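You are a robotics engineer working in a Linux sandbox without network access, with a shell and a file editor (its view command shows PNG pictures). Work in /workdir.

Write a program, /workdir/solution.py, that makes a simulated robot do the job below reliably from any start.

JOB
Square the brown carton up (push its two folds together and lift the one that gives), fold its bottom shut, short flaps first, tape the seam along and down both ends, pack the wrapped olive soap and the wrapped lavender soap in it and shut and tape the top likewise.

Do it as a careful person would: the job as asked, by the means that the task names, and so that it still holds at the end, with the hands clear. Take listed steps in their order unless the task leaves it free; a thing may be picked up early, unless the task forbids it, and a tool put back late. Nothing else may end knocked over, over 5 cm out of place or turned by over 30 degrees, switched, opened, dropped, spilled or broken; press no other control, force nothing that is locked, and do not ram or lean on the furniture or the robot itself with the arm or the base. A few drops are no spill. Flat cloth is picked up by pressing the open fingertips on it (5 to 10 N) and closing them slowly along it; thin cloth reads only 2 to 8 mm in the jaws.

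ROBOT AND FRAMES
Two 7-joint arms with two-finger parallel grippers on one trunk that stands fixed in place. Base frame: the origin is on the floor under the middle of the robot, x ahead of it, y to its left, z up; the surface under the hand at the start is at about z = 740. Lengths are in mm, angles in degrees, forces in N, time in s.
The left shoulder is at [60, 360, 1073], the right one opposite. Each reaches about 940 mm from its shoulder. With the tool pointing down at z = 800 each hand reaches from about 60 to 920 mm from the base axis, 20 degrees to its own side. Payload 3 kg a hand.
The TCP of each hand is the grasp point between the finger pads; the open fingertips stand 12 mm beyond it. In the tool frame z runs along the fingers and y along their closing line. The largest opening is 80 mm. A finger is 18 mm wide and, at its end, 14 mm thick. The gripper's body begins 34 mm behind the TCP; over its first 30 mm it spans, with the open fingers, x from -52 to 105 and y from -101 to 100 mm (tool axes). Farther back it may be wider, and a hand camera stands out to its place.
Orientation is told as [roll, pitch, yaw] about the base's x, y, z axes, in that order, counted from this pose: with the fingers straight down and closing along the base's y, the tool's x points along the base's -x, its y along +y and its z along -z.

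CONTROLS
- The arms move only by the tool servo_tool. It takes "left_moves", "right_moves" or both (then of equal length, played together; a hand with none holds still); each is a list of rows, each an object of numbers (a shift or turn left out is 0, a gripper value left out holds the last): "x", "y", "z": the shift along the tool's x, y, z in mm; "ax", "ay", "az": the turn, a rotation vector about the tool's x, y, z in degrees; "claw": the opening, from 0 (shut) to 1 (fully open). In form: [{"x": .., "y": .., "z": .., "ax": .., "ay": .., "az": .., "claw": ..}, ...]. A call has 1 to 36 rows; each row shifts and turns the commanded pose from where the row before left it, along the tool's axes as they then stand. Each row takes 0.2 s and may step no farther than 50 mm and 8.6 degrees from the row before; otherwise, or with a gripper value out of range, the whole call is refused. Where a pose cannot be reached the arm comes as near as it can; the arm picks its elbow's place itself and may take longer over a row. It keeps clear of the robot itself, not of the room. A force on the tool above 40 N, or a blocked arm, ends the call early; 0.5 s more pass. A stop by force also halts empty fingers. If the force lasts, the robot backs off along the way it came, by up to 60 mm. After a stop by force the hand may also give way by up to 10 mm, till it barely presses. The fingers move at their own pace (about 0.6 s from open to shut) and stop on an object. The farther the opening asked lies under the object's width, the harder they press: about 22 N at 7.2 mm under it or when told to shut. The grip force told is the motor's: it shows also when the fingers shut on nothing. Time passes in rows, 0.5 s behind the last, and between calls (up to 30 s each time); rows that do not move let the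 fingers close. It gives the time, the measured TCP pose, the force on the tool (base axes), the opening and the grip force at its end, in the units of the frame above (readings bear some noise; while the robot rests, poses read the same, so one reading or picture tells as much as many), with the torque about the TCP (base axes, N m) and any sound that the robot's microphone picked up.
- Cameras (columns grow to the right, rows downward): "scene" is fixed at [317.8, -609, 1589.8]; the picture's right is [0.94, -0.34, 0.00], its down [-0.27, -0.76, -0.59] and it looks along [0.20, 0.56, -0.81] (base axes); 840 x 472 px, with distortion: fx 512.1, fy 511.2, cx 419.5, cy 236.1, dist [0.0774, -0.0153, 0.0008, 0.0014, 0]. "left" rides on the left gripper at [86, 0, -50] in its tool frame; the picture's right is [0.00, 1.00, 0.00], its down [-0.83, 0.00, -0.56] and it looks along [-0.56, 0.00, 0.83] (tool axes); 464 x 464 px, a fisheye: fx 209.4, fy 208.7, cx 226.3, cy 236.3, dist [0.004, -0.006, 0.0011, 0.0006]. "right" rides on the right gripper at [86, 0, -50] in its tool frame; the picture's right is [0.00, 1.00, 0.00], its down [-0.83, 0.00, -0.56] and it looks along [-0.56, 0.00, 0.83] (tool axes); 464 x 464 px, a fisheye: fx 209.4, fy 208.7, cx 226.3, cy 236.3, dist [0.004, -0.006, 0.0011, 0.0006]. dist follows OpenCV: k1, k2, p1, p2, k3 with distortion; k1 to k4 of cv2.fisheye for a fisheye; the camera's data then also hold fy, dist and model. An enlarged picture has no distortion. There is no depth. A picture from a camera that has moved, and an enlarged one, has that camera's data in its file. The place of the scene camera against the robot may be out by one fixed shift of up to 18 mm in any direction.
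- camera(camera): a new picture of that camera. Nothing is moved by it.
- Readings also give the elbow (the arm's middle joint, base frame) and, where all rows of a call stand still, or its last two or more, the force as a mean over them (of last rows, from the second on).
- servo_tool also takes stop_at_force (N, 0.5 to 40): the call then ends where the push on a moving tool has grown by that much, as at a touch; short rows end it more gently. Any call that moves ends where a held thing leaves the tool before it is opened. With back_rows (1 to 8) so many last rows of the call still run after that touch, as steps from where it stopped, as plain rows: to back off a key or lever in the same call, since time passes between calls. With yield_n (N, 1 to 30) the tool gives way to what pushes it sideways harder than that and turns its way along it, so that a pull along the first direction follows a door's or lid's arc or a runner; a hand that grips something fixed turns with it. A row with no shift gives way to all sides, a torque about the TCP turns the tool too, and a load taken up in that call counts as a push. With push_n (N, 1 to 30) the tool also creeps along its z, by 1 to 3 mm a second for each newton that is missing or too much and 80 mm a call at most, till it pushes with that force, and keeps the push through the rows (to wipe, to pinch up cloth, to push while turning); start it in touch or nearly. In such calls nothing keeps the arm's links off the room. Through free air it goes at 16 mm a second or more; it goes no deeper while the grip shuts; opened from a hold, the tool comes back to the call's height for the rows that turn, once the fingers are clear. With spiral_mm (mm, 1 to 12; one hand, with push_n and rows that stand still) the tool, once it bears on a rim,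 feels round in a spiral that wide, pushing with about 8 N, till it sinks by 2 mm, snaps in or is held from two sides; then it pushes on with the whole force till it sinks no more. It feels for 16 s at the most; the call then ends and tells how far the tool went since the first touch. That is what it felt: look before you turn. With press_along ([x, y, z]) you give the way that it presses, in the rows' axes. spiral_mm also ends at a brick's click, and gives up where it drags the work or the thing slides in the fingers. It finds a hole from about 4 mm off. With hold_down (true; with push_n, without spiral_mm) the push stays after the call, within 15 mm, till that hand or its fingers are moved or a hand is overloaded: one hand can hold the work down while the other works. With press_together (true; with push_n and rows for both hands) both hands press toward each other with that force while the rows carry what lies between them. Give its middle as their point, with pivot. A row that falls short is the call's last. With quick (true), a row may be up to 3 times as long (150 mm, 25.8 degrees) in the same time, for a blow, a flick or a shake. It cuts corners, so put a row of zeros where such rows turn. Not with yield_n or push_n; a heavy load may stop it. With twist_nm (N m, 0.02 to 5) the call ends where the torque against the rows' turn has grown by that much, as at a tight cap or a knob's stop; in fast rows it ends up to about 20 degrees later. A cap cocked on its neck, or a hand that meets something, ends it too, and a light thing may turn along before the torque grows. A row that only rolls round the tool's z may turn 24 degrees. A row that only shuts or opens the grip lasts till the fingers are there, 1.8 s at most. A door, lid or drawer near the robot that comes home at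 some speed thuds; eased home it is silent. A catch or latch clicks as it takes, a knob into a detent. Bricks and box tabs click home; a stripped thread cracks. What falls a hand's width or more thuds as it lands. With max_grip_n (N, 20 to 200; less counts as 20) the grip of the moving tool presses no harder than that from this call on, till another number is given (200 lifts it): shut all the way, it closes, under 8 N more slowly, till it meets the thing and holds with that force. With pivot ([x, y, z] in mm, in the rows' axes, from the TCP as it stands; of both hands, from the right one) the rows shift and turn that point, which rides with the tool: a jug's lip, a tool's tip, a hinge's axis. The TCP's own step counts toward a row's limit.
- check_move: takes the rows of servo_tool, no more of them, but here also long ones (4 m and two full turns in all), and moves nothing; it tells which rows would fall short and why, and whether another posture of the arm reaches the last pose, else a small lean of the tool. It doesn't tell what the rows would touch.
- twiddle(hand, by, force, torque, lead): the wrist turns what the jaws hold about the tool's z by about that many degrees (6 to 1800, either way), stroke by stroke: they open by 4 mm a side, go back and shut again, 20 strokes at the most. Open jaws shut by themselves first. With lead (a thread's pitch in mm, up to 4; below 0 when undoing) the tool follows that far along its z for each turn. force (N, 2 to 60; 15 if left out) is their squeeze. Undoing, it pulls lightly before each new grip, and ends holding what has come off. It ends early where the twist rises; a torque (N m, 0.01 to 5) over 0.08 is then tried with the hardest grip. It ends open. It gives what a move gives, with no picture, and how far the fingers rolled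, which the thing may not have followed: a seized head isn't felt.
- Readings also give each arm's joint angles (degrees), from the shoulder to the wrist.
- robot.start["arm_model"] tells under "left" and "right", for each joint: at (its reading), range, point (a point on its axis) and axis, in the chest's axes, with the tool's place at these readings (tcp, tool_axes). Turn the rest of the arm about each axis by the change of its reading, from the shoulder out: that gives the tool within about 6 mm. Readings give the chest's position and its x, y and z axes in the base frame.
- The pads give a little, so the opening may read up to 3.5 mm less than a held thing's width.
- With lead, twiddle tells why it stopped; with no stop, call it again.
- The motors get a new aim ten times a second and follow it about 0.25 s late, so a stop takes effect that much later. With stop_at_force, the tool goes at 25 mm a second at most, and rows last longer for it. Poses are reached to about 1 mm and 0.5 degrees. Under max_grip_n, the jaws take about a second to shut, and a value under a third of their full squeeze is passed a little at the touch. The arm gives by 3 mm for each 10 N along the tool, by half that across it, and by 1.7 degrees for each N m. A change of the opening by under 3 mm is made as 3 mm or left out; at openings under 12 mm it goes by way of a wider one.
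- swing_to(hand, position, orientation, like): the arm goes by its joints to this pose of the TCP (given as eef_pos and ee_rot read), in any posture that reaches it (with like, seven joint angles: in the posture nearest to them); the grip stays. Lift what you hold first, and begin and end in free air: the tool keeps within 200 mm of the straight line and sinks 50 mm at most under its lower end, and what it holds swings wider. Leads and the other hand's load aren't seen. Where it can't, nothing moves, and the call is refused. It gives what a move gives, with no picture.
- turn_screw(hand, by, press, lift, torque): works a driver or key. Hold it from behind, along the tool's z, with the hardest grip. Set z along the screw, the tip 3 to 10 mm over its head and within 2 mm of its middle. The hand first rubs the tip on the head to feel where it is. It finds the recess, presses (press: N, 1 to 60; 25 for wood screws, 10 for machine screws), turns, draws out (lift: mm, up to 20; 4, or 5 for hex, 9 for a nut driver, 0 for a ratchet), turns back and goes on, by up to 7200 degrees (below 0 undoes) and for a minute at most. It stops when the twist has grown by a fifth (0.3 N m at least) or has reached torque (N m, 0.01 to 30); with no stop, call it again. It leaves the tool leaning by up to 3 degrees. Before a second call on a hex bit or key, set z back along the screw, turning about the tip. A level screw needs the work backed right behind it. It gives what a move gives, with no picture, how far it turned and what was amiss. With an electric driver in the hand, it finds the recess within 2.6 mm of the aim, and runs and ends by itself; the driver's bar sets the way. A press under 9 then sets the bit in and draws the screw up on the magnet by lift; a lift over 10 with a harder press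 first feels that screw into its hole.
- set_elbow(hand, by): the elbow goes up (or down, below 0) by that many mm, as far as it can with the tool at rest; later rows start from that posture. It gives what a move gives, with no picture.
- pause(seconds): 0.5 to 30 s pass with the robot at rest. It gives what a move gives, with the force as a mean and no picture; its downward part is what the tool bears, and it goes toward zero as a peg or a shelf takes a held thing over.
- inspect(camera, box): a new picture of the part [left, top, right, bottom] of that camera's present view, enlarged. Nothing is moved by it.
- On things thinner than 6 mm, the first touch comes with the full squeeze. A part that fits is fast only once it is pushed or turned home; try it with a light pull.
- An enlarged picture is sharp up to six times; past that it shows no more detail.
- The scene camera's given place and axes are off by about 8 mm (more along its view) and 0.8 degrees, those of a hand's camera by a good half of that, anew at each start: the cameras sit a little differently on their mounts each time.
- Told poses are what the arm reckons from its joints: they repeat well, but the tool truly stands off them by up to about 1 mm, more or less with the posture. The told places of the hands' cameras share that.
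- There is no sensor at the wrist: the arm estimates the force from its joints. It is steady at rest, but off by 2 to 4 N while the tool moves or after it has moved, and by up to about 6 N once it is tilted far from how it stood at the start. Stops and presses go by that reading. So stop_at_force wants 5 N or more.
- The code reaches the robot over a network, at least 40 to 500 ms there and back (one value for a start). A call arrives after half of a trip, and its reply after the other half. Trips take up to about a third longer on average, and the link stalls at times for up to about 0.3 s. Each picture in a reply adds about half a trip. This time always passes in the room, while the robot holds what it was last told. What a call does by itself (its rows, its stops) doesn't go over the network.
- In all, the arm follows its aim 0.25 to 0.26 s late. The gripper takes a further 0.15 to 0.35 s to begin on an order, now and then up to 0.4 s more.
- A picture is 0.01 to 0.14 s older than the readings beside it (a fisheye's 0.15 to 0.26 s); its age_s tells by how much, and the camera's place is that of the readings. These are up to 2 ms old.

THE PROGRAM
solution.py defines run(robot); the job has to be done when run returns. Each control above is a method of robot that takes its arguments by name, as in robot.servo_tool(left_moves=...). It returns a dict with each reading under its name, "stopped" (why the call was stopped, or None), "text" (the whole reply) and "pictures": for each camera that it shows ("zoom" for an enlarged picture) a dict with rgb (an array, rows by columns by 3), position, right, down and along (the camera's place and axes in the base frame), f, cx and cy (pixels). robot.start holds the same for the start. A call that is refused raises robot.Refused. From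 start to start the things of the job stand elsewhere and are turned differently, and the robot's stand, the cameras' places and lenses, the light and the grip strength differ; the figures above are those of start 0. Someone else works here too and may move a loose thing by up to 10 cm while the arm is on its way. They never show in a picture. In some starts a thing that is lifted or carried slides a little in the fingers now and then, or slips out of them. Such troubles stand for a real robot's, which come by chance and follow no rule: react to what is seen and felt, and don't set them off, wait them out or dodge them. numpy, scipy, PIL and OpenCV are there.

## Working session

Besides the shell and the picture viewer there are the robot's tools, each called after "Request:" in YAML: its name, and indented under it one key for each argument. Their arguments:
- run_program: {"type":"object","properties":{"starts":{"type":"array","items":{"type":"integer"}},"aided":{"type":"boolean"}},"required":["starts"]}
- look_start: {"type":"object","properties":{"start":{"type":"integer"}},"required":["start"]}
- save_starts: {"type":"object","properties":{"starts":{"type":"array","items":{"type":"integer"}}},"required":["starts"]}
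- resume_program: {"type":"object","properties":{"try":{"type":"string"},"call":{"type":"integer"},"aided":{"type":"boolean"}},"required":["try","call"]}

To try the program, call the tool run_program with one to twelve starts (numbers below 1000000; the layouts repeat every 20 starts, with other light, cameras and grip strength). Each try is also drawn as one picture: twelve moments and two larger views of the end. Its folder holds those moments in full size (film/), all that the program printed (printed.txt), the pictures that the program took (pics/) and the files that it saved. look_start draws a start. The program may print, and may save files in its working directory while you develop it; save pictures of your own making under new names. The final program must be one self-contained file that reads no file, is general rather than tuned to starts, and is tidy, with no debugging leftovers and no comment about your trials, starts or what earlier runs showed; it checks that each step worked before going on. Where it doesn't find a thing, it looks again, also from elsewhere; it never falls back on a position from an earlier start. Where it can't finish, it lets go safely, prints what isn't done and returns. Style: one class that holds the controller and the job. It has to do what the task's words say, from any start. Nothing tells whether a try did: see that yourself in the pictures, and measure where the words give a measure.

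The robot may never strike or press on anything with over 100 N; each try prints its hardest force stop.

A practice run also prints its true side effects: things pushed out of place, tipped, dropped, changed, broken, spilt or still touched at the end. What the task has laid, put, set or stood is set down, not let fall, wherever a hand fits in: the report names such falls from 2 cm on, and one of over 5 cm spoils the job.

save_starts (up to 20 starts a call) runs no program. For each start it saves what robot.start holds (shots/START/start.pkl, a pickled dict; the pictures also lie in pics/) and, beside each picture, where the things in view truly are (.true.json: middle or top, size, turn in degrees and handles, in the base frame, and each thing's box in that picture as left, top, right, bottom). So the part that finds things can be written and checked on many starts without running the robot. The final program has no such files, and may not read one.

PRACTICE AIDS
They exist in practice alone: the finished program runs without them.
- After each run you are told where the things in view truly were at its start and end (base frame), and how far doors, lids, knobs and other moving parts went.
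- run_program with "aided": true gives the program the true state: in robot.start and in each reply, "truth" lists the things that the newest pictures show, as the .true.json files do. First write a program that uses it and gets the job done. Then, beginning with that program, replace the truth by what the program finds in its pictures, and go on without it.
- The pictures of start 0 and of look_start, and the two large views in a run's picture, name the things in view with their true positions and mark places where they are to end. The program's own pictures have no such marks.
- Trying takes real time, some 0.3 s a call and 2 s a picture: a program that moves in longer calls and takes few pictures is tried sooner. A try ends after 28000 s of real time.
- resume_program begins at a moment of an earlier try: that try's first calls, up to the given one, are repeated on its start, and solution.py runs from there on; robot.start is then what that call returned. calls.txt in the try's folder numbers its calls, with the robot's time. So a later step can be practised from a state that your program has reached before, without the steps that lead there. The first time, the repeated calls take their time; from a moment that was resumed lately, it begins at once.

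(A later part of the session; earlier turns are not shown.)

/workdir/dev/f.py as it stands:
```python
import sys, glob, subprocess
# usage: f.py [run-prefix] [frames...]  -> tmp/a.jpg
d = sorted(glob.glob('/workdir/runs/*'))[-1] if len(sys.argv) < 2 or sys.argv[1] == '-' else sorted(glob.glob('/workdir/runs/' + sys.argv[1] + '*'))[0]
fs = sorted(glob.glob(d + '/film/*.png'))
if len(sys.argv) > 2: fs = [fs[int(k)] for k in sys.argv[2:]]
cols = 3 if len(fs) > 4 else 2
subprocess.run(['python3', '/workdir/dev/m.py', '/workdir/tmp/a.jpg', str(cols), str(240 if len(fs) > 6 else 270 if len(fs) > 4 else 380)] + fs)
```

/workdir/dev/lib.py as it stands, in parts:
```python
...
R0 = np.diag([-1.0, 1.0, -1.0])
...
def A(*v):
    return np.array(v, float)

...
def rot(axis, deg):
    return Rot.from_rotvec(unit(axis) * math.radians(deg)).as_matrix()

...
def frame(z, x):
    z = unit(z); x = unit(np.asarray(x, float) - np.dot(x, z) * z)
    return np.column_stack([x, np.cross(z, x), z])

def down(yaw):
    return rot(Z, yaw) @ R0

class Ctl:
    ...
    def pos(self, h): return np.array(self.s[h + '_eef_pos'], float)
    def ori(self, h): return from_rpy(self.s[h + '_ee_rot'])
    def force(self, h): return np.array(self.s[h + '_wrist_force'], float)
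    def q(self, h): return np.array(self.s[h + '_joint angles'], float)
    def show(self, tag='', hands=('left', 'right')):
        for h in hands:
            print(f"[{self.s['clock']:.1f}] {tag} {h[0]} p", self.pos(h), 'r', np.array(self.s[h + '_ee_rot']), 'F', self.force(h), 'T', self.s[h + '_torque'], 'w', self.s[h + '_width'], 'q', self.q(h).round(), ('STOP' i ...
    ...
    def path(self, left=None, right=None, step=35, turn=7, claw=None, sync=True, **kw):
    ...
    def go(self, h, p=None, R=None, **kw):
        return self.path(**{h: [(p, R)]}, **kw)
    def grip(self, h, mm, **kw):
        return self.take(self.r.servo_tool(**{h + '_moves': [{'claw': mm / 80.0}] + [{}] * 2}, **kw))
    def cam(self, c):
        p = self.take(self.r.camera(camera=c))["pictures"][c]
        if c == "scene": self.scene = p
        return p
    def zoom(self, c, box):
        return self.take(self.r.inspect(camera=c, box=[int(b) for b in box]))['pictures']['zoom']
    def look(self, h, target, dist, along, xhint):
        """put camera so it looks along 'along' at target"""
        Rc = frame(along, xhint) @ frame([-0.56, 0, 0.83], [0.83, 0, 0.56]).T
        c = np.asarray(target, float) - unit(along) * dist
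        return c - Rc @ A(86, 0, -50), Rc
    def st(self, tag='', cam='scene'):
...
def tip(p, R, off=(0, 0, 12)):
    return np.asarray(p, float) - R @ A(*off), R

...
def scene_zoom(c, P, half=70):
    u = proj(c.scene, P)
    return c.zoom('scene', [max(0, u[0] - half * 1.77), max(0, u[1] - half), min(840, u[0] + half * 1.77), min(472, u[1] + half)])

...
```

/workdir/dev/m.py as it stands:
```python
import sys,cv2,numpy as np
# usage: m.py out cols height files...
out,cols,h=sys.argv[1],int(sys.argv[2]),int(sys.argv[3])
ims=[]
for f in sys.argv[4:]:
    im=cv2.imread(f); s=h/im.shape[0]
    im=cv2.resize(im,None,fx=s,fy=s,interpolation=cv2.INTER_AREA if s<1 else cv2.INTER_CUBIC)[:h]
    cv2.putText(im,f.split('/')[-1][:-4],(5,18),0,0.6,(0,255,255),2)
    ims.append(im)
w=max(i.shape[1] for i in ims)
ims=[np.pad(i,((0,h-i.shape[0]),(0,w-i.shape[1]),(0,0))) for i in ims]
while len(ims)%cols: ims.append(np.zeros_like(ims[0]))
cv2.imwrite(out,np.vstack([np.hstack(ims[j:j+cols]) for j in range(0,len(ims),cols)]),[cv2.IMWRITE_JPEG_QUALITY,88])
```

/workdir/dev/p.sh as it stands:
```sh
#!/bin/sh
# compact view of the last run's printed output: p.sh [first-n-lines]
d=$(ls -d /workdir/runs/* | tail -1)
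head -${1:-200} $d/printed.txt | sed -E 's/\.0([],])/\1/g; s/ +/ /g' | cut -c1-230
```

```bash
cd /workdir
tail -1 runs/020_start3/calls.txt
cat >> dev/lib.py <<'EOF'

def box_frame(T, z):
    c = T['brown carton']; yaw = (c['yaw'] + 90) % 180 - 90
    P = [np.array(T['brown carton ' + w + ' wall']['centre']) for w in ('left', 'right') if 'brown carton ' + w + ' wall' in T]
    O = A(*T['brown carton inside']['top'][:2], z)
    if len(P) == 2: O[:2] = ((P[0] + P[1]) / 2)[:2]
    return O, rot(Z, yaw)
ROLLER = (-191.3, -33.3, 5)
EOF
cat > dev/e1.py <<'EOF'
def run(robot):
    c = Ctl(robot)
    O, K = box_frame(c.st('start'), 917); print(O)
    def hands(e, z, t, x=0):
        return tip(O + K @ A(x, e, z), K @ rot(X, -t) @ down(-90)), tip(O + K @ A(x, -e, z), K @ rot(X, t) @ down(90))
    def both(ws, **kw): return c.path(left=[w[0] for w in ws], right=[w[1] for w in ws], **kw)
    def arc(a):
        s, k = math.sin(math.radians(a)), math.cos(math.radians(a)); rad = 48 - a / 20
        return 76 - rad * s + 8 * k, rad * k + 6 * s
    c.path(right=[(c.pos('right') + Z * 80, None)])
    both([hands(165, 130, 25), hands(160, 48, 25)], claw=0); c.st('out')
    both([hands(*arc(0), 25)], step=8); c.st('0')
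    for a0, a1 in ((0, 20), (20, 45), (45, 70), (70, 90)):
        both([hands(*arc(a), 25) for a in np.linspace(a0, a1, 5)], step=6, sync=False); c.st(f'a{a1}')
        if abs(c.force('left')[1]) > 18: return
    both([hands(32, 0, 25)], step=2, sync=False); c.st('press')
    both([hands(*arc(a), 25) for a in np.linspace(90, 30, 5)] + [hands(100, 130, 25)], step=12); O, K = box_frame(c.st('released'), 917)
    RL = K @ rot(Z, -45) @ rot(Y, -35) @ R0
    c.path(left=[tip(O + K @ A(-55, 0, 90), RL)], right=[(A(620, -420, 1000), down(10))], claw=1)
    c.path(left=[tip(O + K @ A(-55, 0, 6), RL)], step=8); c.st('hold')
    c.path(left=[tip(O + K @ A(-55, 0, 2), RL)], step=2, sync=False); c.st('hold2')
    G = A(689, -486, 771) + rot(Z, 10) @ A(-50, -17, 0)
    c.go('right', G + Z * 70, down(10), claw=0.7); c.go('right', G, step=12); c.grip('right', 0)
    c.go('right', G + Z * 250)
    def gun(e, z, phi): return tip(O + K @ A(e, 0, z), K @ rot(Y, -phi) @ frame(Y, Z), ROLLER)
    p, R = gun(165, 60, 0)
    c.go('right', p + A(0, -150, 0), R); c.go('right', p, R); c.go('right', *gun(150, -50, 0)); c.show(); c.st('ready'); scene_zoom(c, O, 80); c.cam('left')
EOF
cat dev/lib.py dev/e1.py > solution.py
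```

```text
209 400.8 s camera
```

Request:
resume_program:
  try: "020_start3"
  call: 209
  aided: true

```text
start 3: the program ran to its end; ended at 456 s after 33 calls; force stops 1, the hardest at 50 N; side effects: parcel back bottom is still touched; parcel front bottom is still touched; parcel gun is still touched; picture: runs/021_start3/film.png
truly, at the start (base frame, mm): brown carton middle [635.0, -75.0, 742.0], turned -90.0 degrees; wrapped olive soap middle [596.0, 251.0, 760.0], turned 125.0 degrees; brown carton inside top [590.0, -75.0, 818.0], turned -90.0 degrees; wrapped lavender soap middle [749.0, 149.0, 760.0], turned -112.0 degrees; brown carton back bottom flap middle [546.0, -225.0, 751.0], turned to 0.0 degrees (shut 90.0, open 0.0); brown carton back wall middle [635.0, -225.0, 751.0], turned to 178.0 degrees (shut 90.0, open 0.0); brown carton right bottom flap middle [550.0, -260.0, 744.0], turned to -0.0 degrees (shut 90.0, open 0.0); brown carton right wall middle [635.0, -260.0, 744.0], turned to 2.0 degrees (shut 90.0, open 0.0); brown carton front bottom flap middle [546.0, -75.0, 742.0], turned to 0.0 degrees (shut 90.0, open 0.0); brown carton back top flap middle [724.0, -225.0, 751.0], turned to 0.0 degrees (shut 90.0, open 0.0); brown carton left bottom flap middle [550.0, -40.0, 748.0], turned to 0.0 degrees (shut 90.0, open 0.0); brown carton left wall middle [635.0, -40.0, 748.0], turned to 2.0 degrees (shut 90.0, open 0.0); brown carton right top flap middle [720.0, -260.0, 744.0], turned to -0.0 degrees (shut 90.0, open 0.0); brown carton front top flap middle [724.0, -75.0, 742.0], turned to 0.0 degrees (shut 90.0, open 0.0); brown carton left top flap middle [720.0, -40.0, 748.0], turned to 0.0 degrees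 (shut 90.0, open 0.0); red tape gun middle [689.0, -486.0, 769.0], turned 10.0 degrees
truly, at the end (base frame, mm): brown carton middle [604.0, 24.0, 866.0], turned -175.0 degrees; wrapped olive soap middle [596.0, 251.0, 760.0], turned 125.0 degrees; brown carton inside top [610.0, -53.0, 911.0], turned -175.0 degrees; wrapped lavender soap middle [749.0, 149.0, 760.0], turned -112.0 degrees; brown carton right bottom flap middle [533.0, -60.0, 913.0], turned to 89.7 degrees (shut 90.0, open 0.0); brown carton back bottom flap middle [606.0, -92.0, 917.0], turned to 90.0 degrees (shut 90.0, open 0.0); brown carton front bottom flap middle [607.0, -14.0, 917.0], turned to 90.0 degrees (shut 90.0, open 0.0); red tape gun middle [805.0, -39.0, 1008.0], turned 110.0 degrees; brown carton right wall middle [495.0, -62.0, 866.0], turned to 87.4 degrees (shut 90.0, open 0.0); brown carton back wall middle [609.0, -130.0, 866.0], turned to 92.6 degrees (shut 90.0, open 0.0); brown carton right top flap middle [495.0, -62.0, 781.0], turned to -0.0 degrees (shut 90.0, open 0.0); brown carton back top flap middle [609.0, -130.0, 778.0], turned to -0.2 degrees (shut 90.0, open 0.0); brown carton left wall middle [718.0, -44.0, 866.0], turned to 87.4 degrees (shut 90.0, open 0.0); brown carton left top flap middle [718.0, -44.0, 782.0], turned to 0.0 degrees (shut 90.0, open 0.0); leaflet middle [994.0, -150.0, 873.0], turned -90.0 degrees
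truly, parts that move: brown carton back bottom flap turns from 90 (shut) to 0 (open) degrees: 0 at the start, -81.8 to 90.3 on the way, 90 at the end; brown carton back wall turns from 90 (shut) to 0 (open) degrees: 178 at the start, 89.4 to 178 on the way, 92.6 at the end; brown carton right bottom flap turns from 90 (shut) to 0 (open) degrees: -0 at the start, -0 to 151.9 on the way, 89.7 at the end; brown carton right wall turns from 90 (shut) to 0 (open) degrees: 2 at the start, 2 to 90.6 on the way, 87.4 at the end; brown carton front bottom flap turns from 90 (shut) to 0 (open) degrees: 0 at the start, -80.7 to 90.3 on the way, 90 at the end; brown carton back top flap turns from 90 (shut) to 0 (open) degrees: 0 at the start, -0.3 to 1.4 on the way, -0.2 at the end; brown carton left bottom flap turns from 90 (shut) to 0 (open) degrees: 0 at the start, 0 to 152.1 on the way, 89.7 at the end; brown carton left wall turns from 90 (shut) to 0 (open) degrees: 2 at the start, 2 to 90.6 on the way, 87.4 at the end
[401] start: C [604.0, 25.0, 866.0] yaw -175.0 tilt 90 in [611.0, -52.0, 911.0] walls R87 B93 L87 | bottom l89 r93 f-40 b-39 | top l0 r-0 f1 b1 | F [-0.9  0.5 -0.2] [0.8 0.1 0.3]
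[607.5 -52.  917. ]
[406] out: C [604.0, 25.0, 866.0] yaw -175.0 tilt 90 in [611.0, -52.0, 911.0] walls R87 B93 L87 | bottom l89 r93 f-40 b-39 | top l0 r-0 f1 b1 | F [ 0.3 -0.1  1.8] [ 2.5 -1.4  0.2]
[409] 0: C [605.0, 19.0, 875.0] yaw -175.0 tilt 93 in [611.0, -60.0, 915.0] walls R87 B93 L87 | bottom l89 r92 f-12 b16 | top lnan r-0 f-1 b1 | F [-0.1  4.   1.4] [ 0.9 -3.2 -0.6]
[412] a20: C [605.0, 18.0, 872.0] yaw -175.0 tilt 92 in [612.0, -61.0, 914.0] walls R87 B93 L87 | bottom l89 r92 f10 b31 | top lnan r-0 f-1 b1 | F [0.2 4.1 1.5] [ 1.7 -4.3  0.2]
[414] a45: C [605.0, 20.0, 866.0] yaw -175.0 tilt 90 in [611.0, -56.0, 911.0] walls R87 B93 L87 | bottom l89 r90 f38 b45 | top lnan r-0 f-1 b1 | F [-2.1  5.   2.8] [ 0.3 -4.7  2.2]
[416] a70: C [605.0, 21.0, 866.0] yaw -175.0 tilt 90 in [611.0, -56.0, 911.0] walls R87 B93 L87 | bottom l89 r90 f61 b64 | top lnan r-0 f-0 b0 | F [-2.4  4.4  5.7] [ 0.7 -4.2  3.4]
[419] a90: C [605.0, 21.0, 866.0] yaw -175.0 tilt 90 in [611.0, -55.0, 911.0] walls R87 B93 L87 | bottom l90 r90 f82 b84 | top lnan r-0 f0 b-0 | F [-0.1  3.   9. ] [-0.4 -3.2  7.7]
[422] press: C [605.0, 21.0, 866.0] yaw -175.0 tilt 90 in [611.0, -55.0, 911.0] walls R87 B93 L87 | bottom l90 r90 f90 b90 | top lnan r-0 f-0 b-0 | F [-0.5  3.2 12.8] [ 1. -3.  9.]
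[426] released: C [604.0, 21.0, 866.0] yaw -175.0 tilt 90 in [610.0, -56.0, 911.0] walls R87 B93 L87 | bottom l89 r89 f48 b48 | top lnan r-0 f0 b-0 | F [0.2 0.1 0.2] [ 1.  -0.1 -0.1]
[434] hold: C [604.0, 24.0, 866.0] yaw -175.0 tilt 90 in [610.0, -53.0, 911.0] walls R87 B93 L87 | bottom l90 r90 f86 b85 | top lnan r-0 f3 b-0 | F [-0.2  0.4  9.9] [ 1.2  1.7 -1.9]
[435] hold2: C [604.0, 24.0, 866.0] yaw -175.0 tilt 90 in [610.0, -53.0, 911.0] walls R87 B93 L87 | bottom l90 r90 f90 b90 | top lnan r-0 f2 b-0 | F [-0.9  0.3 10. ] [ 1.5  1.5 -1.8]
[453.8]  l p [547.  -57.7 933.8] r [ -0.1 -35.5 -40. ] F [-1.  -0.7 10.9] T [-0.01, 0.15, 0.08] w 79.4 q [ 45.  20.  -1. 129.  16.  -5. -13.] 
[453.8]  r p [ 788.9  -46.  1057.2] r [ -91.8   89.4 -176.8] F [-2.5 -1.4 -3.5] T [0.38, 0.2, -0.43] w 21.9 q [-4. 53. 21. 66. 77. 79. 63.] 
[454] ready: C [604.0, 24.0, 866.0] yaw -175.0 tilt 90 in [610.0, -53.0, 911.0] walls R87 B93 L87 | bottom l90 r90 f90 b90 | top lnan r-0 f2 b-0 | F [-1.  -0.7 10.9] [-2.5 -1.4 -3.5]
```

```bash
cd /workdir && dev/p.sh 7; python3 dev/f.py - 5 7 9 11
```

```text
[401] start: C [604, 25, 866] yaw -175.0 tilt 90 in [611, -52, 911] walls R87 B93 L87 | bottom l89 r93 f-40 b-39 | top l0 r-0 f1 b1 | F [-0.9 0.5 -0.2] [0.8 0.1 0.3]
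[607.5 -52. 917. ]
[406] out: C [604, 25, 866] yaw -175.0 tilt 90 in [611, -52, 911] walls R87 B93 L87 | bottom l89 r93 f-40 b-39 | top l0 r-0 f1 b1 | F [ 0.3 -0.1 1.8] [ 2.5 -1.4 0.2]
[409] 0: C [605, 19, 875] yaw -175.0 tilt 93 in [611, -60, 915] walls R87 B93 L87 | bottom l89 r92 f-12 b16 | top lnan r-0 f-1 b1 | F [-0.1 4. 1.4] [ 0.9 -3.2 -0.6]
[412] a20: C [605, 18, 872] yaw -175.0 tilt 92 in [612, -61, 914] walls R87 B93 L87 | bottom l89 r92 f10 b31 | top lnan r-0 f-1 b1 | F [0.2 4.1 1.5] [ 1.7 -4.3 0.2]
[414] a45: C [605, 20, 866] yaw -175.0 tilt 90 in [611, -56, 911] walls R87 B93 L87 | bottom l89 r90 f38 b45 | top lnan r-0 f-1 b1 | F [-2.1 5. 2.8] [ 0.3 -4.7 2.2]
[416] a70: C [605, 21, 866] yaw -175.0 tilt 90 in [611, -56, 911] walls R87 B93 L87 | bottom l89 r90 f61 b64 | top lnan r-0 f-0 b0 | F [-2.4 4.4 5.7] [ 0.7 -4.2 3.4]
```

View /workdir/tmp/a.jpg

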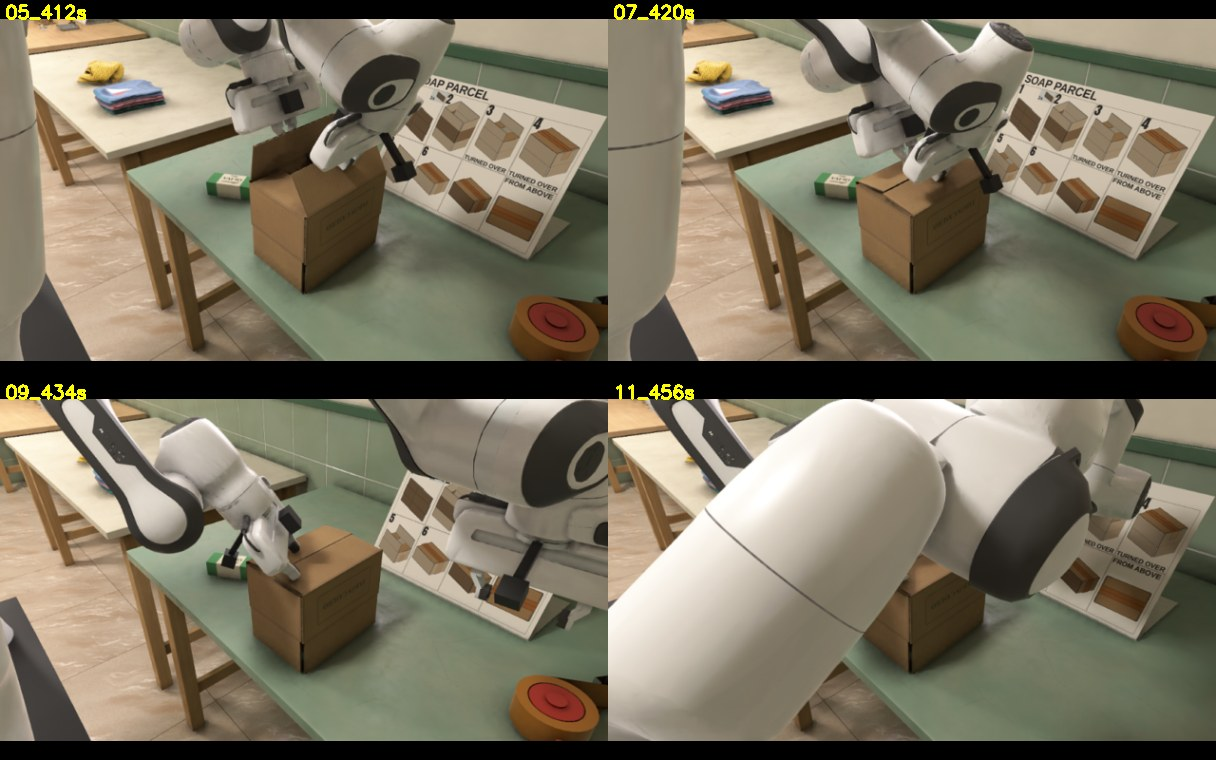

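```bash
cd /workdir
tail -1 runs/021_start3/calls.txt
cat > dev/e1.py <<'EOF'
def run(robot):
    c = Ctl(robot)
    O, K = A(606.5, -53, 917), rot(Z, 4)
    def gun(e, z, phi): return tip(O + K @ A(e, 0, z), K @ rot(Y, -phi) @ frame(Y, Z), ROLLER)
    def say(tag):
        print(tag, 'roller', K.T @ (c.pos('right') + c.ori('right') @ ROLLER - O), 'FR', c.force('right'), 'FL', c.force('left'))
    c.go('left', c.pos('left') - Z * 5, step=2); say('left')
    c.go('right', *gun(135, -50, 0)); say('near')
    for e in (128, 125, 122, 119):
        c.go('right', *gun(e, -50, 0), sync=False, step=3); say(f'e{e}')
    c.st('pressed')
    for z in (-35, -20, -5, 2):
        c.go('right', *gun(119, z, 0), sync=False, step=5); say(f'z{z}')
    c.path(right=[gun(113 + 8 * math.cos(a), 2 + 9 * math.sin(a), 0) for a in np.radians([20, 45, 70, 90])], sync=False); say('corner')
    for e in (90, 60, 30, 0):
        c.go('right', *gun(e, 11, 0), sync=False, step=8); say(f'e{e}')
    T = c.st('mid', 'left'); print(list(T)); c.zoom('left', [100, 100, 360, 360]); c.cam('scene'); scene_zoom(c, O, 80)
EOF
cat dev/lib.py dev/e1.py > solution.py
```

```text
242 455.2 s camera
```

Request:
resume_program:
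  try: "021_start3"
  call: 242
  aided: true

```text
start 3: the program ran to its end; ended at 480 s after 20 calls; force stops 0; side effects: parcel back bottom is still touched; parcel front bottom is still touched; parcel gun is still touched; picture: runs/022_start3/film.png
truly, at the start (base frame, mm): brown carton middle [635.0, -75.0, 742.0], turned -90.0 degrees; wrapped olive soap middle [596.0, 251.0, 760.0], turned 125.0 degrees; brown carton inside top [590.0, -75.0, 818.0], turned -90.0 degrees; wrapped lavender soap middle [749.0, 149.0, 760.0], turned -112.0 degrees; brown carton back bottom flap middle [546.0, -225.0, 751.0], turned to 0.0 degrees (shut 90.0, open 0.0); brown carton back wall middle [635.0, -225.0, 751.0], turned to 178.0 degrees (shut 90.0, open 0.0); brown carton right bottom flap middle [550.0, -260.0, 744.0], turned to -0.0 degrees (shut 90.0, open 0.0); brown carton right wall middle [635.0, -260.0, 744.0], turned to 2.0 degrees (shut 90.0, open 0.0); brown carton front bottom flap middle [546.0, -75.0, 742.0], turned to 0.0 degrees (shut 90.0, open 0.0); brown carton back top flap middle [724.0, -225.0, 751.0], turned to 0.0 degrees (shut 90.0, open 0.0); brown carton left bottom flap middle [550.0, -40.0, 748.0], turned to 0.0 degrees (shut 90.0, open 0.0); brown carton left wall middle [635.0, -40.0, 748.0], turned to 2.0 degrees (shut 90.0, open 0.0); brown carton right top flap middle [720.0, -260.0, 744.0], turned to -0.0 degrees (shut 90.0, open 0.0); brown carton front top flap middle [724.0, -75.0, 742.0], turned to 0.0 degrees (shut 90.0, open 0.0); brown carton left top flap middle [720.0, -40.0, 748.0], turned to 0.0 degrees (shut 90.0, open 0.0); red tape gun middle [689.0, -486.0, 769.0], turned 10.0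 degrees
truly, at the end (base frame, mm): brown carton middle [604.0, 23.0, 866.0], turned -175.0 degrees; wrapped olive soap middle [596.0, 251.0, 760.0], turned 125.0 degrees; brown carton inside top [610.0, -53.0, 911.0], turned -175.0 degrees; wrapped lavender soap middle [749.0, 149.0, 760.0], turned -112.0 degrees; brown carton right bottom flap middle [533.0, -61.0, 913.0], turned to 90.0 degrees (shut 90.0, open 0.0); brown carton back bottom flap middle [606.0, -92.0, 917.0], turned to 90.3 degrees (shut 90.0, open 0.0); brown carton front bottom flap middle [607.0, -15.0, 917.0], turned to 90.3 degrees (shut 90.0, open 0.0); red tape gun middle [657.0, -50.0, 1072.0], turned 99.0 degrees; brown carton right wall middle [495.0, -62.0, 866.0], turned to 87.4 degrees (shut 90.0, open 0.0); brown carton back wall middle [609.0, -130.0, 866.0], turned to 92.6 degrees (shut 90.0, open 0.0); brown carton left bottom flap middle [680.0, -46.0, 913.0], turned to 90.1 degrees (shut 90.0, open 0.0); brown carton right top flap middle [495.0, -62.0, 781.0], turned to -0.0 degrees (shut 90.0, open 0.0); brown carton back top flap middle [609.0, -130.0, 778.0], turned to 0.1 degrees (shut 90.0, open 0.0); brown carton left wall middle [718.0, -45.0, 866.0], turned to 87.4 degrees (shut 90.0, open 0.0)
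truly, parts that move: brown carton back bottom flap turns from 90 (shut) to 0 (open) degrees: 0 at the start, -39.1 to 90.3 on the way, 90.3 at the end; brown carton back wall turns from 90 (shut) to 0 (open) degrees: 178 at the start, 92.6 to 178 on the way, 92.6 at the end; brown carton right bottom flap turns from 90 (shut) to 0 (open) degrees: -0 at the start, -0 to 92.8 on the way, 90 at the end; brown carton right wall turns from 90 (shut) to 0 (open) degrees: 2 at the start, 2 to 87.4 on the way, 87.4 at the end; brown carton front bottom flap turns from 90 (shut) to 0 (open) degrees: 0 at the start, -39.8 to 90.3 on the way, 90.3 at the end; brown carton back top flap turns from 90 (shut) to 0 (open) degrees: 0 at the start, -0.3 to 1 on the way, 0.1 at the end; brown carton left bottom flap turns from 90 (shut) to 0 (open) degrees: 0 at the start, 0 to 90.1 on the way, 90.1 at the end; brown carton left wall turns from 90 (shut) to 0 (open) degrees: 2 at the start, 2 to 87.4 on the way, 87.4 at the end
left roller [147.1  -1.6 -50.3] FR [-2.4 -1.5 -3.6] FL [-2.5 -0.9 19.3]
near roller [134.6  -0.1 -50.4] FR [-1.3 -2.3 -3.8] FL [-1.6  0.  18.8]
e128 roller [128.1  -0.  -49.9] FR [-1.2 -2.2 -3.7] FL [-2.7  0.  19.3]
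e125 roller [126.   -0.3 -50. ] FR [-0.5 -2.3 -3.6] FL [-2.4 -0.5 19.2]
e122 roller [125.6  -0.7 -50.7] FR [ 2.  -2.1 -3.9] FL [-1.4 -1.  18.6]
e119 roller [125.   -1.3 -49.9] FR [ 3.5 -1.7 -4.2] FL [-2.5 -0.4 19.1]
[463] pressed: C [604.0, 23.0, 866.0] yaw -175.0 tilt 90 in [610.0, -53.0, 911.0] walls R87 B93 L87 | bottom l90 r90 f90 b90 | top l0 r-0 f2 b0 | F [-2.5 -0.4 19.1] [ 3.5 -1.7 -4.2]
   >> heard: rip
z-35 roller [124.6  -1.9 -35.6] FR [ 3.3 -1.6 -2.9] FL [-2.5 -0.1 19.3]
z-20 roller [124.5  -1.7 -20.1] FR [ 2.  -2.  -4.7] FL [-2.4 -0.4 19.1]
   >> heard: rip
z-5 roller [124.4  -1.1  -5.5] FR [ 2.9 -1.2 -4.7] FL [-2.  -0.3 18.8]
z2 roller [122.2  -1.    3. ] FR [ 1.1 -0.9 -2.3] FL [-2.  -0.5 18.7]
corner roller [113.8   0.1  12.4] FR [ 1.1 -1.8 -1.9] FL [-1.8 -0.4 18.4]
   >> heard: rip
e90 roller [89.6 -0.4 13.7] FR [ 0.7 -0.5  4.1] FL [-1.4 -0.4 18.6]
   >> heard: rip
e60 roller [59.3 -0.6 13.9] FR [ 0.2 -2.4  4.3] FL [-1.1 -0.2 18.6]
   >> heard: rip
e30 roller [29.3 -0.4 13.8] FR [ 0.4 -1.9  4.4] FL [-1.7  0.  18.6]
   >> heard: rip
e0 roller [ 0.1 -0.7 13.9] FR [ 0.4 -2.2  4.9] FL [-1.6 -0.7 18.5]
[477] mid: C [604.0, 23.0, 866.0] yaw -175.0 tilt 90 in [610.0, -53.0, 911.0] walls R87 B93 L87 | bottom l90 r90 f90 b90 | top l0 r-0 f2 b0 | F [-1.6 -0.7 18.5] [ 0.4 -2.2  4.9]
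['brown carton', 'brown carton inside', 'wrapped lavender soap', 'brown carton right bottom flap', 'brown carton back bottom flap', 'brown carton front bottom flap', 'red tape gun', 'brown carton right wall', 'brown carton back wall', 'brown carton left bottom flap', 'brown carton right top flap', 'brown carton back top flap', 'brown carton front top flap', 'brown carton left wall', 'brown carton left top flap']
```

```bash
cd /workdir && python3 dev/m.py tmp/a.jpg 2 400 $(ls runs/022_start3/pics/*.png | tail -4)
```

```text
(no output)
```

View /workdir/tmp/a.jpg

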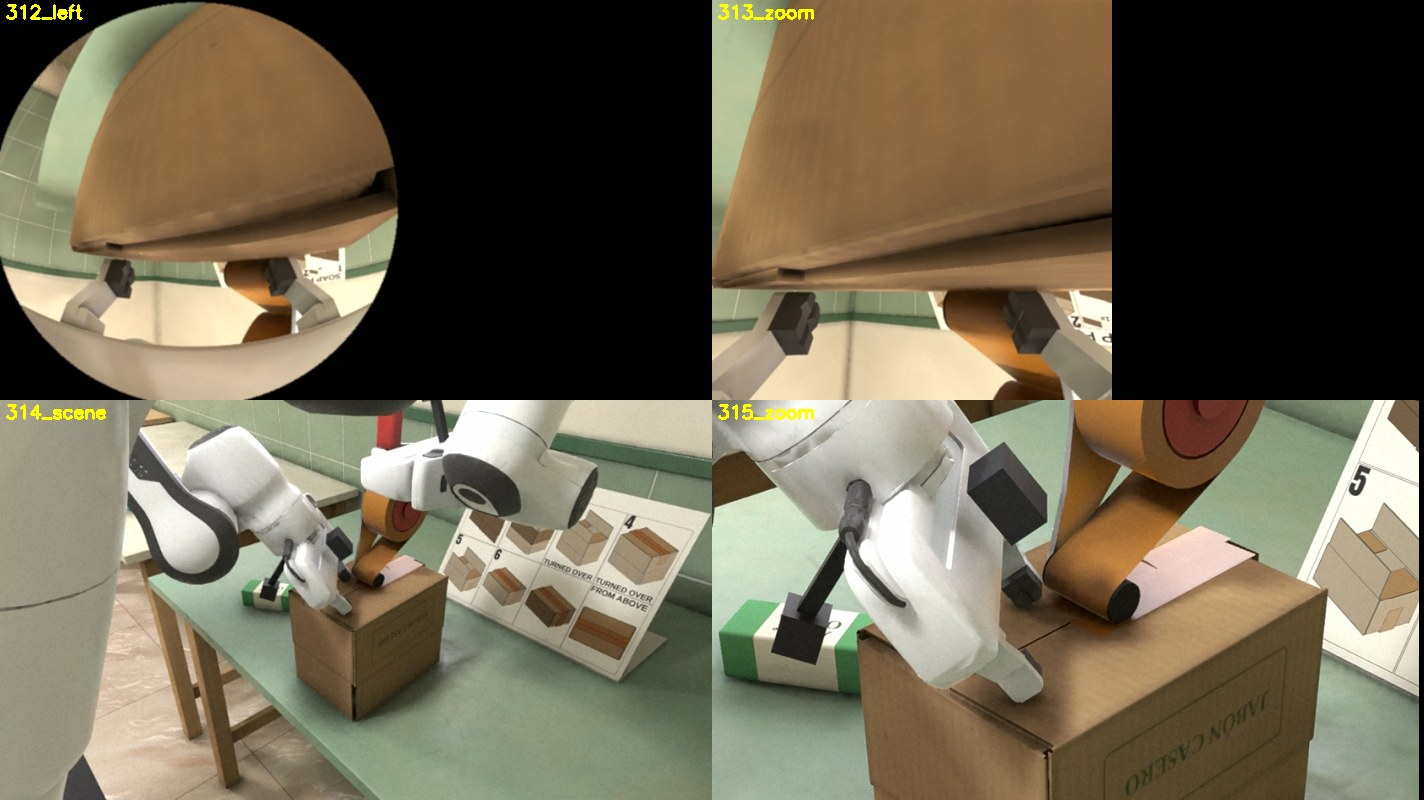

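```bash
cd /workdir
tail -1 runs/022_start3/calls.txt
cat > dev/e1.py <<'EOF'
def run(robot):
    c = Ctl(robot)
    O, K = A(606.5, -53, 917), rot(Z, 4)
    def gun(e, z, phi): return tip(O + K @ A(e, 0, z), K @ rot(Y, -phi) @ frame(Y, Z), ROLLER)
    def say(tag):
        print(tag, 'roller', K.T @ (c.pos('right') + c.ori('right') @ ROLLER - O), 'FR', c.force('right'), 'FL', c.force('left'), c.q('right').round())
    p = c.pos('left')
    c.path(left=[(p + Z * 25, None), (p + A(-30, 120, 60), None)], step=12); c.st('left off')
    c.go('right', *gun(0, 11, 0))
    c.path(right=[gun(-10 * k, 11, 5.5 * k) for k in range(1, 11)], sync=False, step=15); say('near end'); c.st('')
    RL = K @ rot(Z, -90) @ rot(Y, -25) @ R0
    c.path(left=[tip(O + K @ A(55, 130, 70), RL), tip(O + K @ A(55, 45, 40), RL)])
    c.path(left=[tip(O + K @ A(55, 45, -1), RL)], step=6); say('anchor')
    c.path(right=[gun(-113, 11, 55)] + [gun(-113 - 7 * math.sin(a), 2 + 9 * math.cos(a), 55) for a in np.radians([25, 50, 70, 90])], sync=False, step=8); say('corner')
    for z in (-15, -35, -55):
        c.go('right', *gun(-119, z, 55), sync=False, step=5); say(f'z{z}')
    scene_zoom(c, O, 80)
    for phi in (48, 42, 36, 30, 24):
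        c.go('right', *gun(-119 - max(0, 28.5 * math.sin(math.radians(66 - phi)) - 12), -55, phi), sync=False, step=8); say(f'phi{phi}')
    c.st('cut'); scene_zoom(c, O, 80)
    c.go('right', *gun(-150, -55, 24), step=5); say('off'); c.st('off'); scene_zoom(c, O, 80)
EOF
sed -i 's/^    u = proj(c.scene, P)/    u = proj(c.scene, P)/' dev/lib.py
cat dev/lib.py dev/e1.py > solution.py
```

```text
262 479.2 s inspect
```

Request:
resume_program:
  try: "022_start3"
  call: 262
  aided: true

```text
start 3: the program ran to its end; ended at 515 s after 22 calls; force stops 0; side effects: parcel front bottom is still touched; parcel gun is still touched; picture: runs/023_start3/film.png
truly, at the start (base frame, mm): brown carton middle [635.0, -75.0, 742.0], turned -90.0 degrees; wrapped olive soap middle [596.0, 251.0, 760.0], turned 125.0 degrees; brown carton inside top [590.0, -75.0, 818.0], turned -90.0 degrees; wrapped lavender soap middle [749.0, 149.0, 760.0], turned -112.0 degrees; brown carton back bottom flap middle [546.0, -225.0, 751.0], turned to 0.0 degrees (shut 90.0, open 0.0); brown carton back wall middle [635.0, -225.0, 751.0], turned to 178.0 degrees (shut 90.0, open 0.0); brown carton right bottom flap middle [550.0, -260.0, 744.0], turned to -0.0 degrees (shut 90.0, open 0.0); brown carton right wall middle [635.0, -260.0, 744.0], turned to 2.0 degrees (shut 90.0, open 0.0); brown carton front bottom flap middle [546.0, -75.0, 742.0], turned to 0.0 degrees (shut 90.0, open 0.0); brown carton back top flap middle [724.0, -225.0, 751.0], turned to 0.0 degrees (shut 90.0, open 0.0); brown carton left bottom flap middle [550.0, -40.0, 748.0], turned to 0.0 degrees (shut 90.0, open 0.0); brown carton left wall middle [635.0, -40.0, 748.0],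 turned to 2.0 degrees (shut 90.0, open 0.0); brown carton right top flap middle [720.0, -260.0, 744.0], turned to -0.0 degrees (shut 90.0, open 0.0); brown carton front top flap middle [724.0, -75.0, 742.0], turned to 0.0 degrees (shut 90.0, open 0.0); brown carton left top flap middle [720.0, -40.0, 748.0], turned to 0.0 degrees (shut 90.0, open 0.0); red tape gun middle [689.0, -486.0, 769.0], turned 10.0 degrees
truly, at the end (base frame, mm): brown carton middle [604.0, 22.0, 866.0], turned -175.0 degrees; wrapped olive soap middle [596.0, 251.0, 760.0], turned 125.0 degrees; wrapped lavender soap middle [749.0, 149.0, 760.0], turned -112.0 degrees; brown carton left bottom flap middle [680.0, -47.0, 913.0], turned to 90.1 degrees (shut 90.0, open 0.0); brown carton front bottom flap middle [607.0, -16.0, 917.0], turned to 90.3 degrees (shut 90.0, open 0.0); red tape gun middle [462.0, -64.0, 1044.0], turned 6.0 degrees; brown carton left wall middle [718.0, -46.0, 866.0], turned to 87.4 degrees (shut 90.0, open 0.0); brown carton back bottom flap middle [607.0, -93.0, 917.0], turned to 90.3 degrees (shut 90.0, open 0.0); brown carton right bottom flap middle [533.0, -62.0, 913.0], turned to 90.0 degrees (shut 90.0, open 0.0); brown carton back wall middle [610.0, -131.0, 866.0], turned to 92.6 degrees (shut 90.0, open 0.0); brown carton right wall middle [495.0, -63.0, 866.0], turned to 87.4 degrees (shut 90.0, open 0.0); brown carton back top flap middle [610.0, -131.0, 778.0], turned to 0.9 degrees (shut 90.0, open 0.0); brown carton right top flap middle [495.0, -63.0, 781.0], turned to -0.0 degrees (shut 90.0, open 0.0); leaflet middle [994.0, -150.0, 873.0], turned -90.0 degrees
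truly, parts that move: brown carton back bottom flap turns from 90 (shut) to 0 (open) degrees: 0 at the start, 0 to 90.3 on the way, 90.3 at the end; brown carton back wall turns from 90 (shut) to 0 (open) degrees: 178 at the start, 92.6 to 178 on the way, 92.6 at the end; brown carton right bottom flap turns from 90 (shut) to 0 (open) degrees: -0 at the start, -0 to 90 on the way, 90 at the end; brown carton right wall turns from 90 (shut) to 0 (open) degrees: 2 at the start, 2 to 87.4 on the way, 87.4 at the end; brown carton front bottom flap turns from 90 (shut) to 0 (open) degrees: 0 at the start, 0 to 90.3 on the way, 90.3 at the end; brown carton back top flap turns from 90 (shut) to 0 (open) degrees: 0 at the start, -0.2 to 0.9 on the way, 0.9 at the end; brown carton left bottom flap turns from 90 (shut) to 0 (open) degrees: 0 at the start, 0 to 90.1 on the way, 90.1 at the end; brown carton left wall turns from 90 (shut) to 0 (open) degrees: 2 at the start, 2 to 87.4 on the way, 87.4 at the end
[484] left off: C [604.0, 23.0, 866.0] yaw -175.0 tilt 90 in [610.0, -53.0, 911.0] walls R87 B93 L87 | bottom l90 r90 f90 b90 | top l0 r-0 fnan b0 | F [-0.1  0.9  0. ] [-0.5 -1.6  5.2]
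   >> heard: rip, rip, rip
near end roller [-97.4  -0.1  10.4] FR [ 0.1 -1.8  3.1] FL [-0.6  0.7 -0.8] [-11. -18.  26. 161. 103.  90. -20.]
[490] : C [604.0, 23.0, 866.0] yaw -175.0 tilt 90 in [610.0, -53.0, 911.0] walls R87 B93 L87 | bottom l90 r90 f90 b90 | top l0 r-0 fnan b0 | F [-0.6  0.7 -0.8] [ 0.1 -1.8  3.1]
anchor roller [-96.7  -0.3  10.5] FR [ 0.5 -1.8  3. ] FL [-1.5  2.2 13.7] [-11. -17.  26. 160. 103.  90. -20.]
corner roller [-115.     0.5    4.1] FR [-1.6 -2.3  5.2] FL [-1.3  1.7 13.3] [-10. -20.  26. 164. 104.  91. -22.]
z-15 roller [-113.2    0.4  -12. ] FR [-1.3 -2.1  6.2] FL [-0.8  1.2 13. ] [-10. -16.  27. 163. 103.  90. -26.]
   >> heard: rip
z-35 roller [-112.7    0.4  -31.1] FR [-1.1 -1.4  8.2] FL [-0.8  1.4 13.2] [-11. -11.  27. 163. 102.  89. -30.]
z-55 roller [-110.9    0.3  -48.9] FR [-1.8 -3.1  7.2] FL [-1.1  1.6 13.6] [-11.  -6.  27. 162. 102.  88. -34.]
   >> heard: rip
phi48 roller [-110.5    0.8  -50.3] FR [-3.2 -2.2  4.9] FL [-1.   1.7 13.5] [-11.  -7.  26. 160. 101.  88. -24.]
   >> heard: rip
phi42 roller [-108.5    0.9  -49.8] FR [-3.6 -1.   8.3] FL [-1.   1.5 13.5] [-11.  -7.  26. 157. 101.  88. -16.]
phi36 roller [-109.1    0.2  -49.1] FR [-4.  -1.3 11.1] FL [ 0.   0.9 12.6] [-12.  -7.  26. 154. 100.  87.  -8.]
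phi30 roller [-111.3    1.1  -49.8] FR [-2.9  0.4 10.8] FL [-0.6  1.5 13.4] [-12.  -6.  25. 152.  99.  87.  -1.]
   >> heard: rip
phi24 roller [-111.     1.6  -49.3] FR [-3.4 -0.5 13. ] FL [-0.1  1.  12.7] [-12.  -4.  25. 149.  98.  86.   6.]
[511] cut: C [604.0, 22.0, 866.0] yaw -175.0 tilt 90 in None walls R87 B93 L87 | bottom lnan r90 f90 b90 | top l0 r-0 fnan b1 | F [-0.1  1.  12.7] [-3.4 -0.5 13. ]
   >> heard: rip
off roller [-142.9   -1.6  -51. ] FR [ 1.8  0.4 15.2] FL [-0.5  1.5 13.3] [-11.  -8.  25. 153. 100.  87.   9.]
[513] off: C [604.0, 22.0, 866.0] yaw -175.0 tilt 90 in None walls R87 B93 L87 | bottom lnan r90 f90 b90 | top l0 r-0 fnan b1 | F [-0.5  1.5 13.3] [ 1.8  0.4 15.2]
```

```bash
cd /workdir && dev/p.sh 8; python3 dev/m.py tmp/a.jpg 2 380 $(ls runs/023_start3/pics/*.png | tail -4)
```

```text
[484] left off: C [604, 23, 866] yaw -175.0 tilt 90 in [610, -53, 911] walls R87 B93 L87 | bottom l90 r90 f90 b90 | top l0 r-0 fnan b0 | F [-0.1 0.9 0. ] [-0.5 -1.6 5.2]
 >> heard: rip, rip, rip
near end roller [-97.4 -0.1 10.4] FR [ 0.1 -1.8 3.1] FL [-0.6 0.7 -0.8] [-11. -18. 26. 161. 103. 90. -20.]
[490] : C [604, 23, 866] yaw -175.0 tilt 90 in [610, -53, 911] walls R87 B93 L87 | bottom l90 r90 f90 b90 | top l0 r-0 fnan b0 | F [-0.6 0.7 -0.8] [ 0.1 -1.8 3.1]
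anchor roller [-96.7 -0.3 10.5] FR [ 0.5 -1.8 3. ] FL [-1.5 2.2 13.7] [-11. -17. 26. 160. 103. 90. -20.]
corner roller [-115. 0.5 4.1] FR [-1.6 -2.3 5.2] FL [-1.3 1.7 13.3] [-10. -20. 26. 164. 104. 91. -22.]
z-15 roller [-113.2 0.4 -12. ] FR [-1.3 -2.1 6.2] FL [-0.8 1.2 13. ] [-10. -16. 27. 163. 103. 90. -26.]
 >> heard: rip
```

View /workdir/tmp/a.jpg

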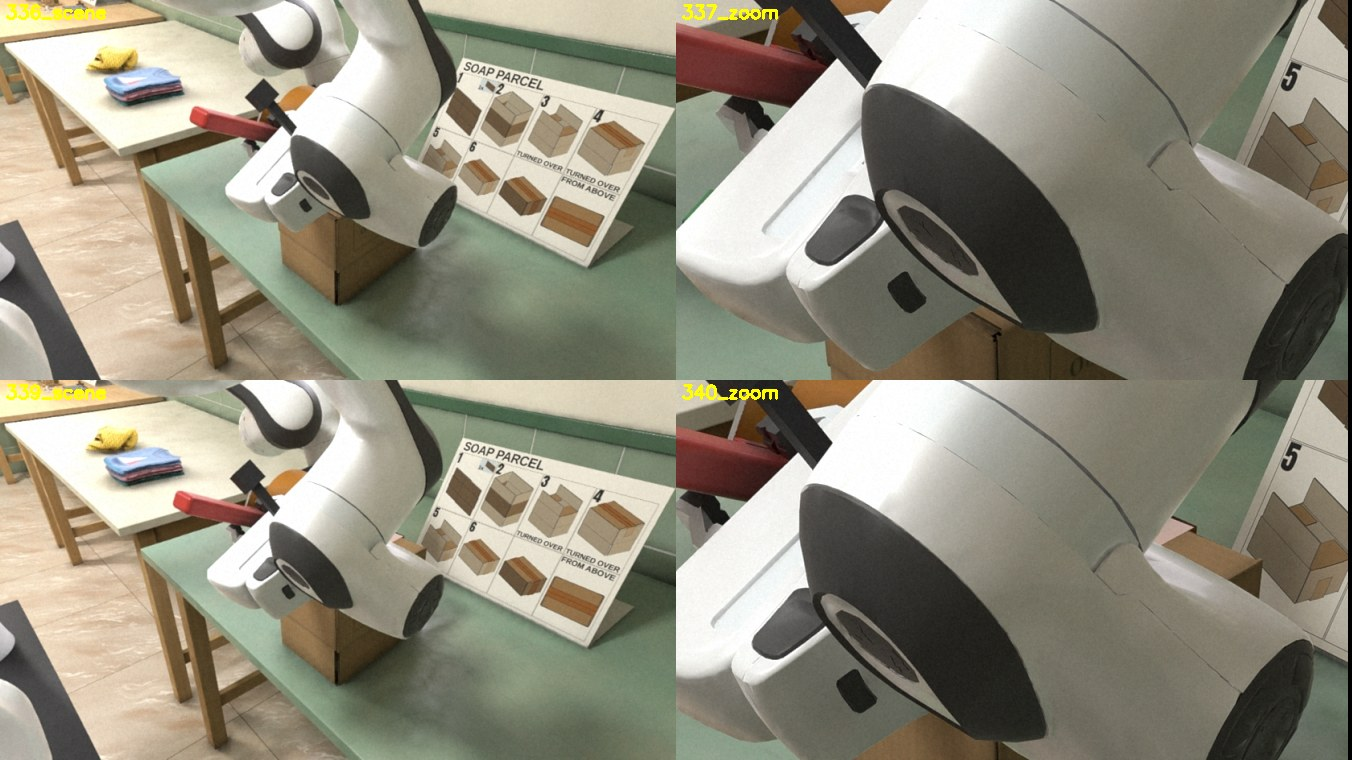

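```bash
cd /workdir && cat > dev/e1.py <<'EOF'
def run(robot):
    c = Ctl(robot)
    O, K = A(606.5, -53, 917), rot(Z, 4)
    def gun(e, z, phi): return tip(O + K @ A(e, 0, z), K @ rot(Y, -phi) @ frame(Y, Z), ROLLER)
    def say(tag):
        c.truth = {}; c.cam('right'); g = c.truth['red tape gun']; R = c.ori('right'); p = c.pos('right')
        print(tag, 'roller', K.T @ (p + R @ ROLLER - O), 'F', c.force('right'), 'T', c.s['right_torque'], 'w', c.s['right_width'], c.s['right_grip_force'], 'ctr', R.T @ (g['centre'] - p), 'hdl', R.T @ (g['handles'][0] - p))
    say('start')
    p = c.pos('left')
    c.path(left=[(p + Z * 25, None), (p + A(-30, 120, 60), None)], step=12)
    c.go('right', *gun(0, 11, 0))
    for k0 in (1, 6):
        c.path(right=[gun(-10 * k, 11, 5.5 * k) for k in range(k0, k0 + 5)], sync=False, step=15); say('top')
    RL = K @ rot(Z, -90) @ rot(Y, -25) @ R0
    c.path(left=[tip(O + K @ A(55, 130, 70), RL), tip(O + K @ A(55, 45, 40), RL)])
    c.path(left=[tip(O + K @ A(55, 45, -1), RL)], step=6)
    c.path(right=[gun(-113, 11, 55)] + [gun(-113 - 7 * math.sin(a), 2 + 9 * math.cos(a), 55) for a in np.radians([25, 50, 70, 90])], sync=False, step=8); say('corner')
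    for z in (-15, -35):
        c.go('right', *gun(-119, z, 55), sync=False, step=5); say(f'z{z}')
    c.go('left', *c.look('left', O + A(-113, 0, 20), 260, (0.1, -1, -0.3), -Z)) if False else None
EOF
cat dev/lib.py dev/e1.py > solution.py; grep -n "" runs/023_start3/calls.txt | tail -23 | tr '\n' ';'; cat runs/021_start3/printed.txt | tail -3 | cut -c1-200; python3 dev/f.py - 4 6 8 10
```

```text
262:262 479.2 s inspect;263:263 483.8 s servo_tool;264:264 484.1 s camera;265:265 485.3 s servo_tool;266:266 490.1 s servo_tool;267:267 490.5 s camera;268:268 493.5 s servo_tool;269:269 495.8 s servo_tool;270:270 497.8 s servo_tool;271:271 499.4 s servo_tool;272:272 501.1 s servo_tool;273:273 502.7 s servo_tool;274:274 503.1 s inspect;275:275 504.8 s servo_tool;276:276 506.2 s servo_tool;277:277 507.7 s servo_tool;278:278 509.1 s servo_tool;279:279 510.6 s servo_tool;280:280 510.9 s camera;281:281 511.4 s inspect;282:282 513.4 s servo_tool;283:283 513.8 s camera;284:284 514.3 s inspect;[453.8]  l p [547.  -57.7 933.8] r [ -0.1 -35.5 -40. ] F [-1.  -0.7 10.9] T [-0.01, 0.15, 0.08] w 79.4 q [ 45.  20.  -1. 129.  16.  -5. -13.] 
[453.8]  r p [ 788.9  -46.  1057.2] r [ -91.8   89.4 -176.8] F [-2.5 -1.4 -3.5] T [0.38, 0.2, -0.43] w 21.9 q [-4. 53. 21. 66. 77. 79. 63.] 
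[454] ready: C [604.0, 24.0, 866.0] yaw -175.0 tilt 90 in [610.0, -53.0, 911.0] walls R87 B93 L87 | bottom l90 r90 f90 b90 | top lnan r-0 f2 b-0 | F [-1.  -0.7 10.9] [-2.5 -1.4 -3.5]
```

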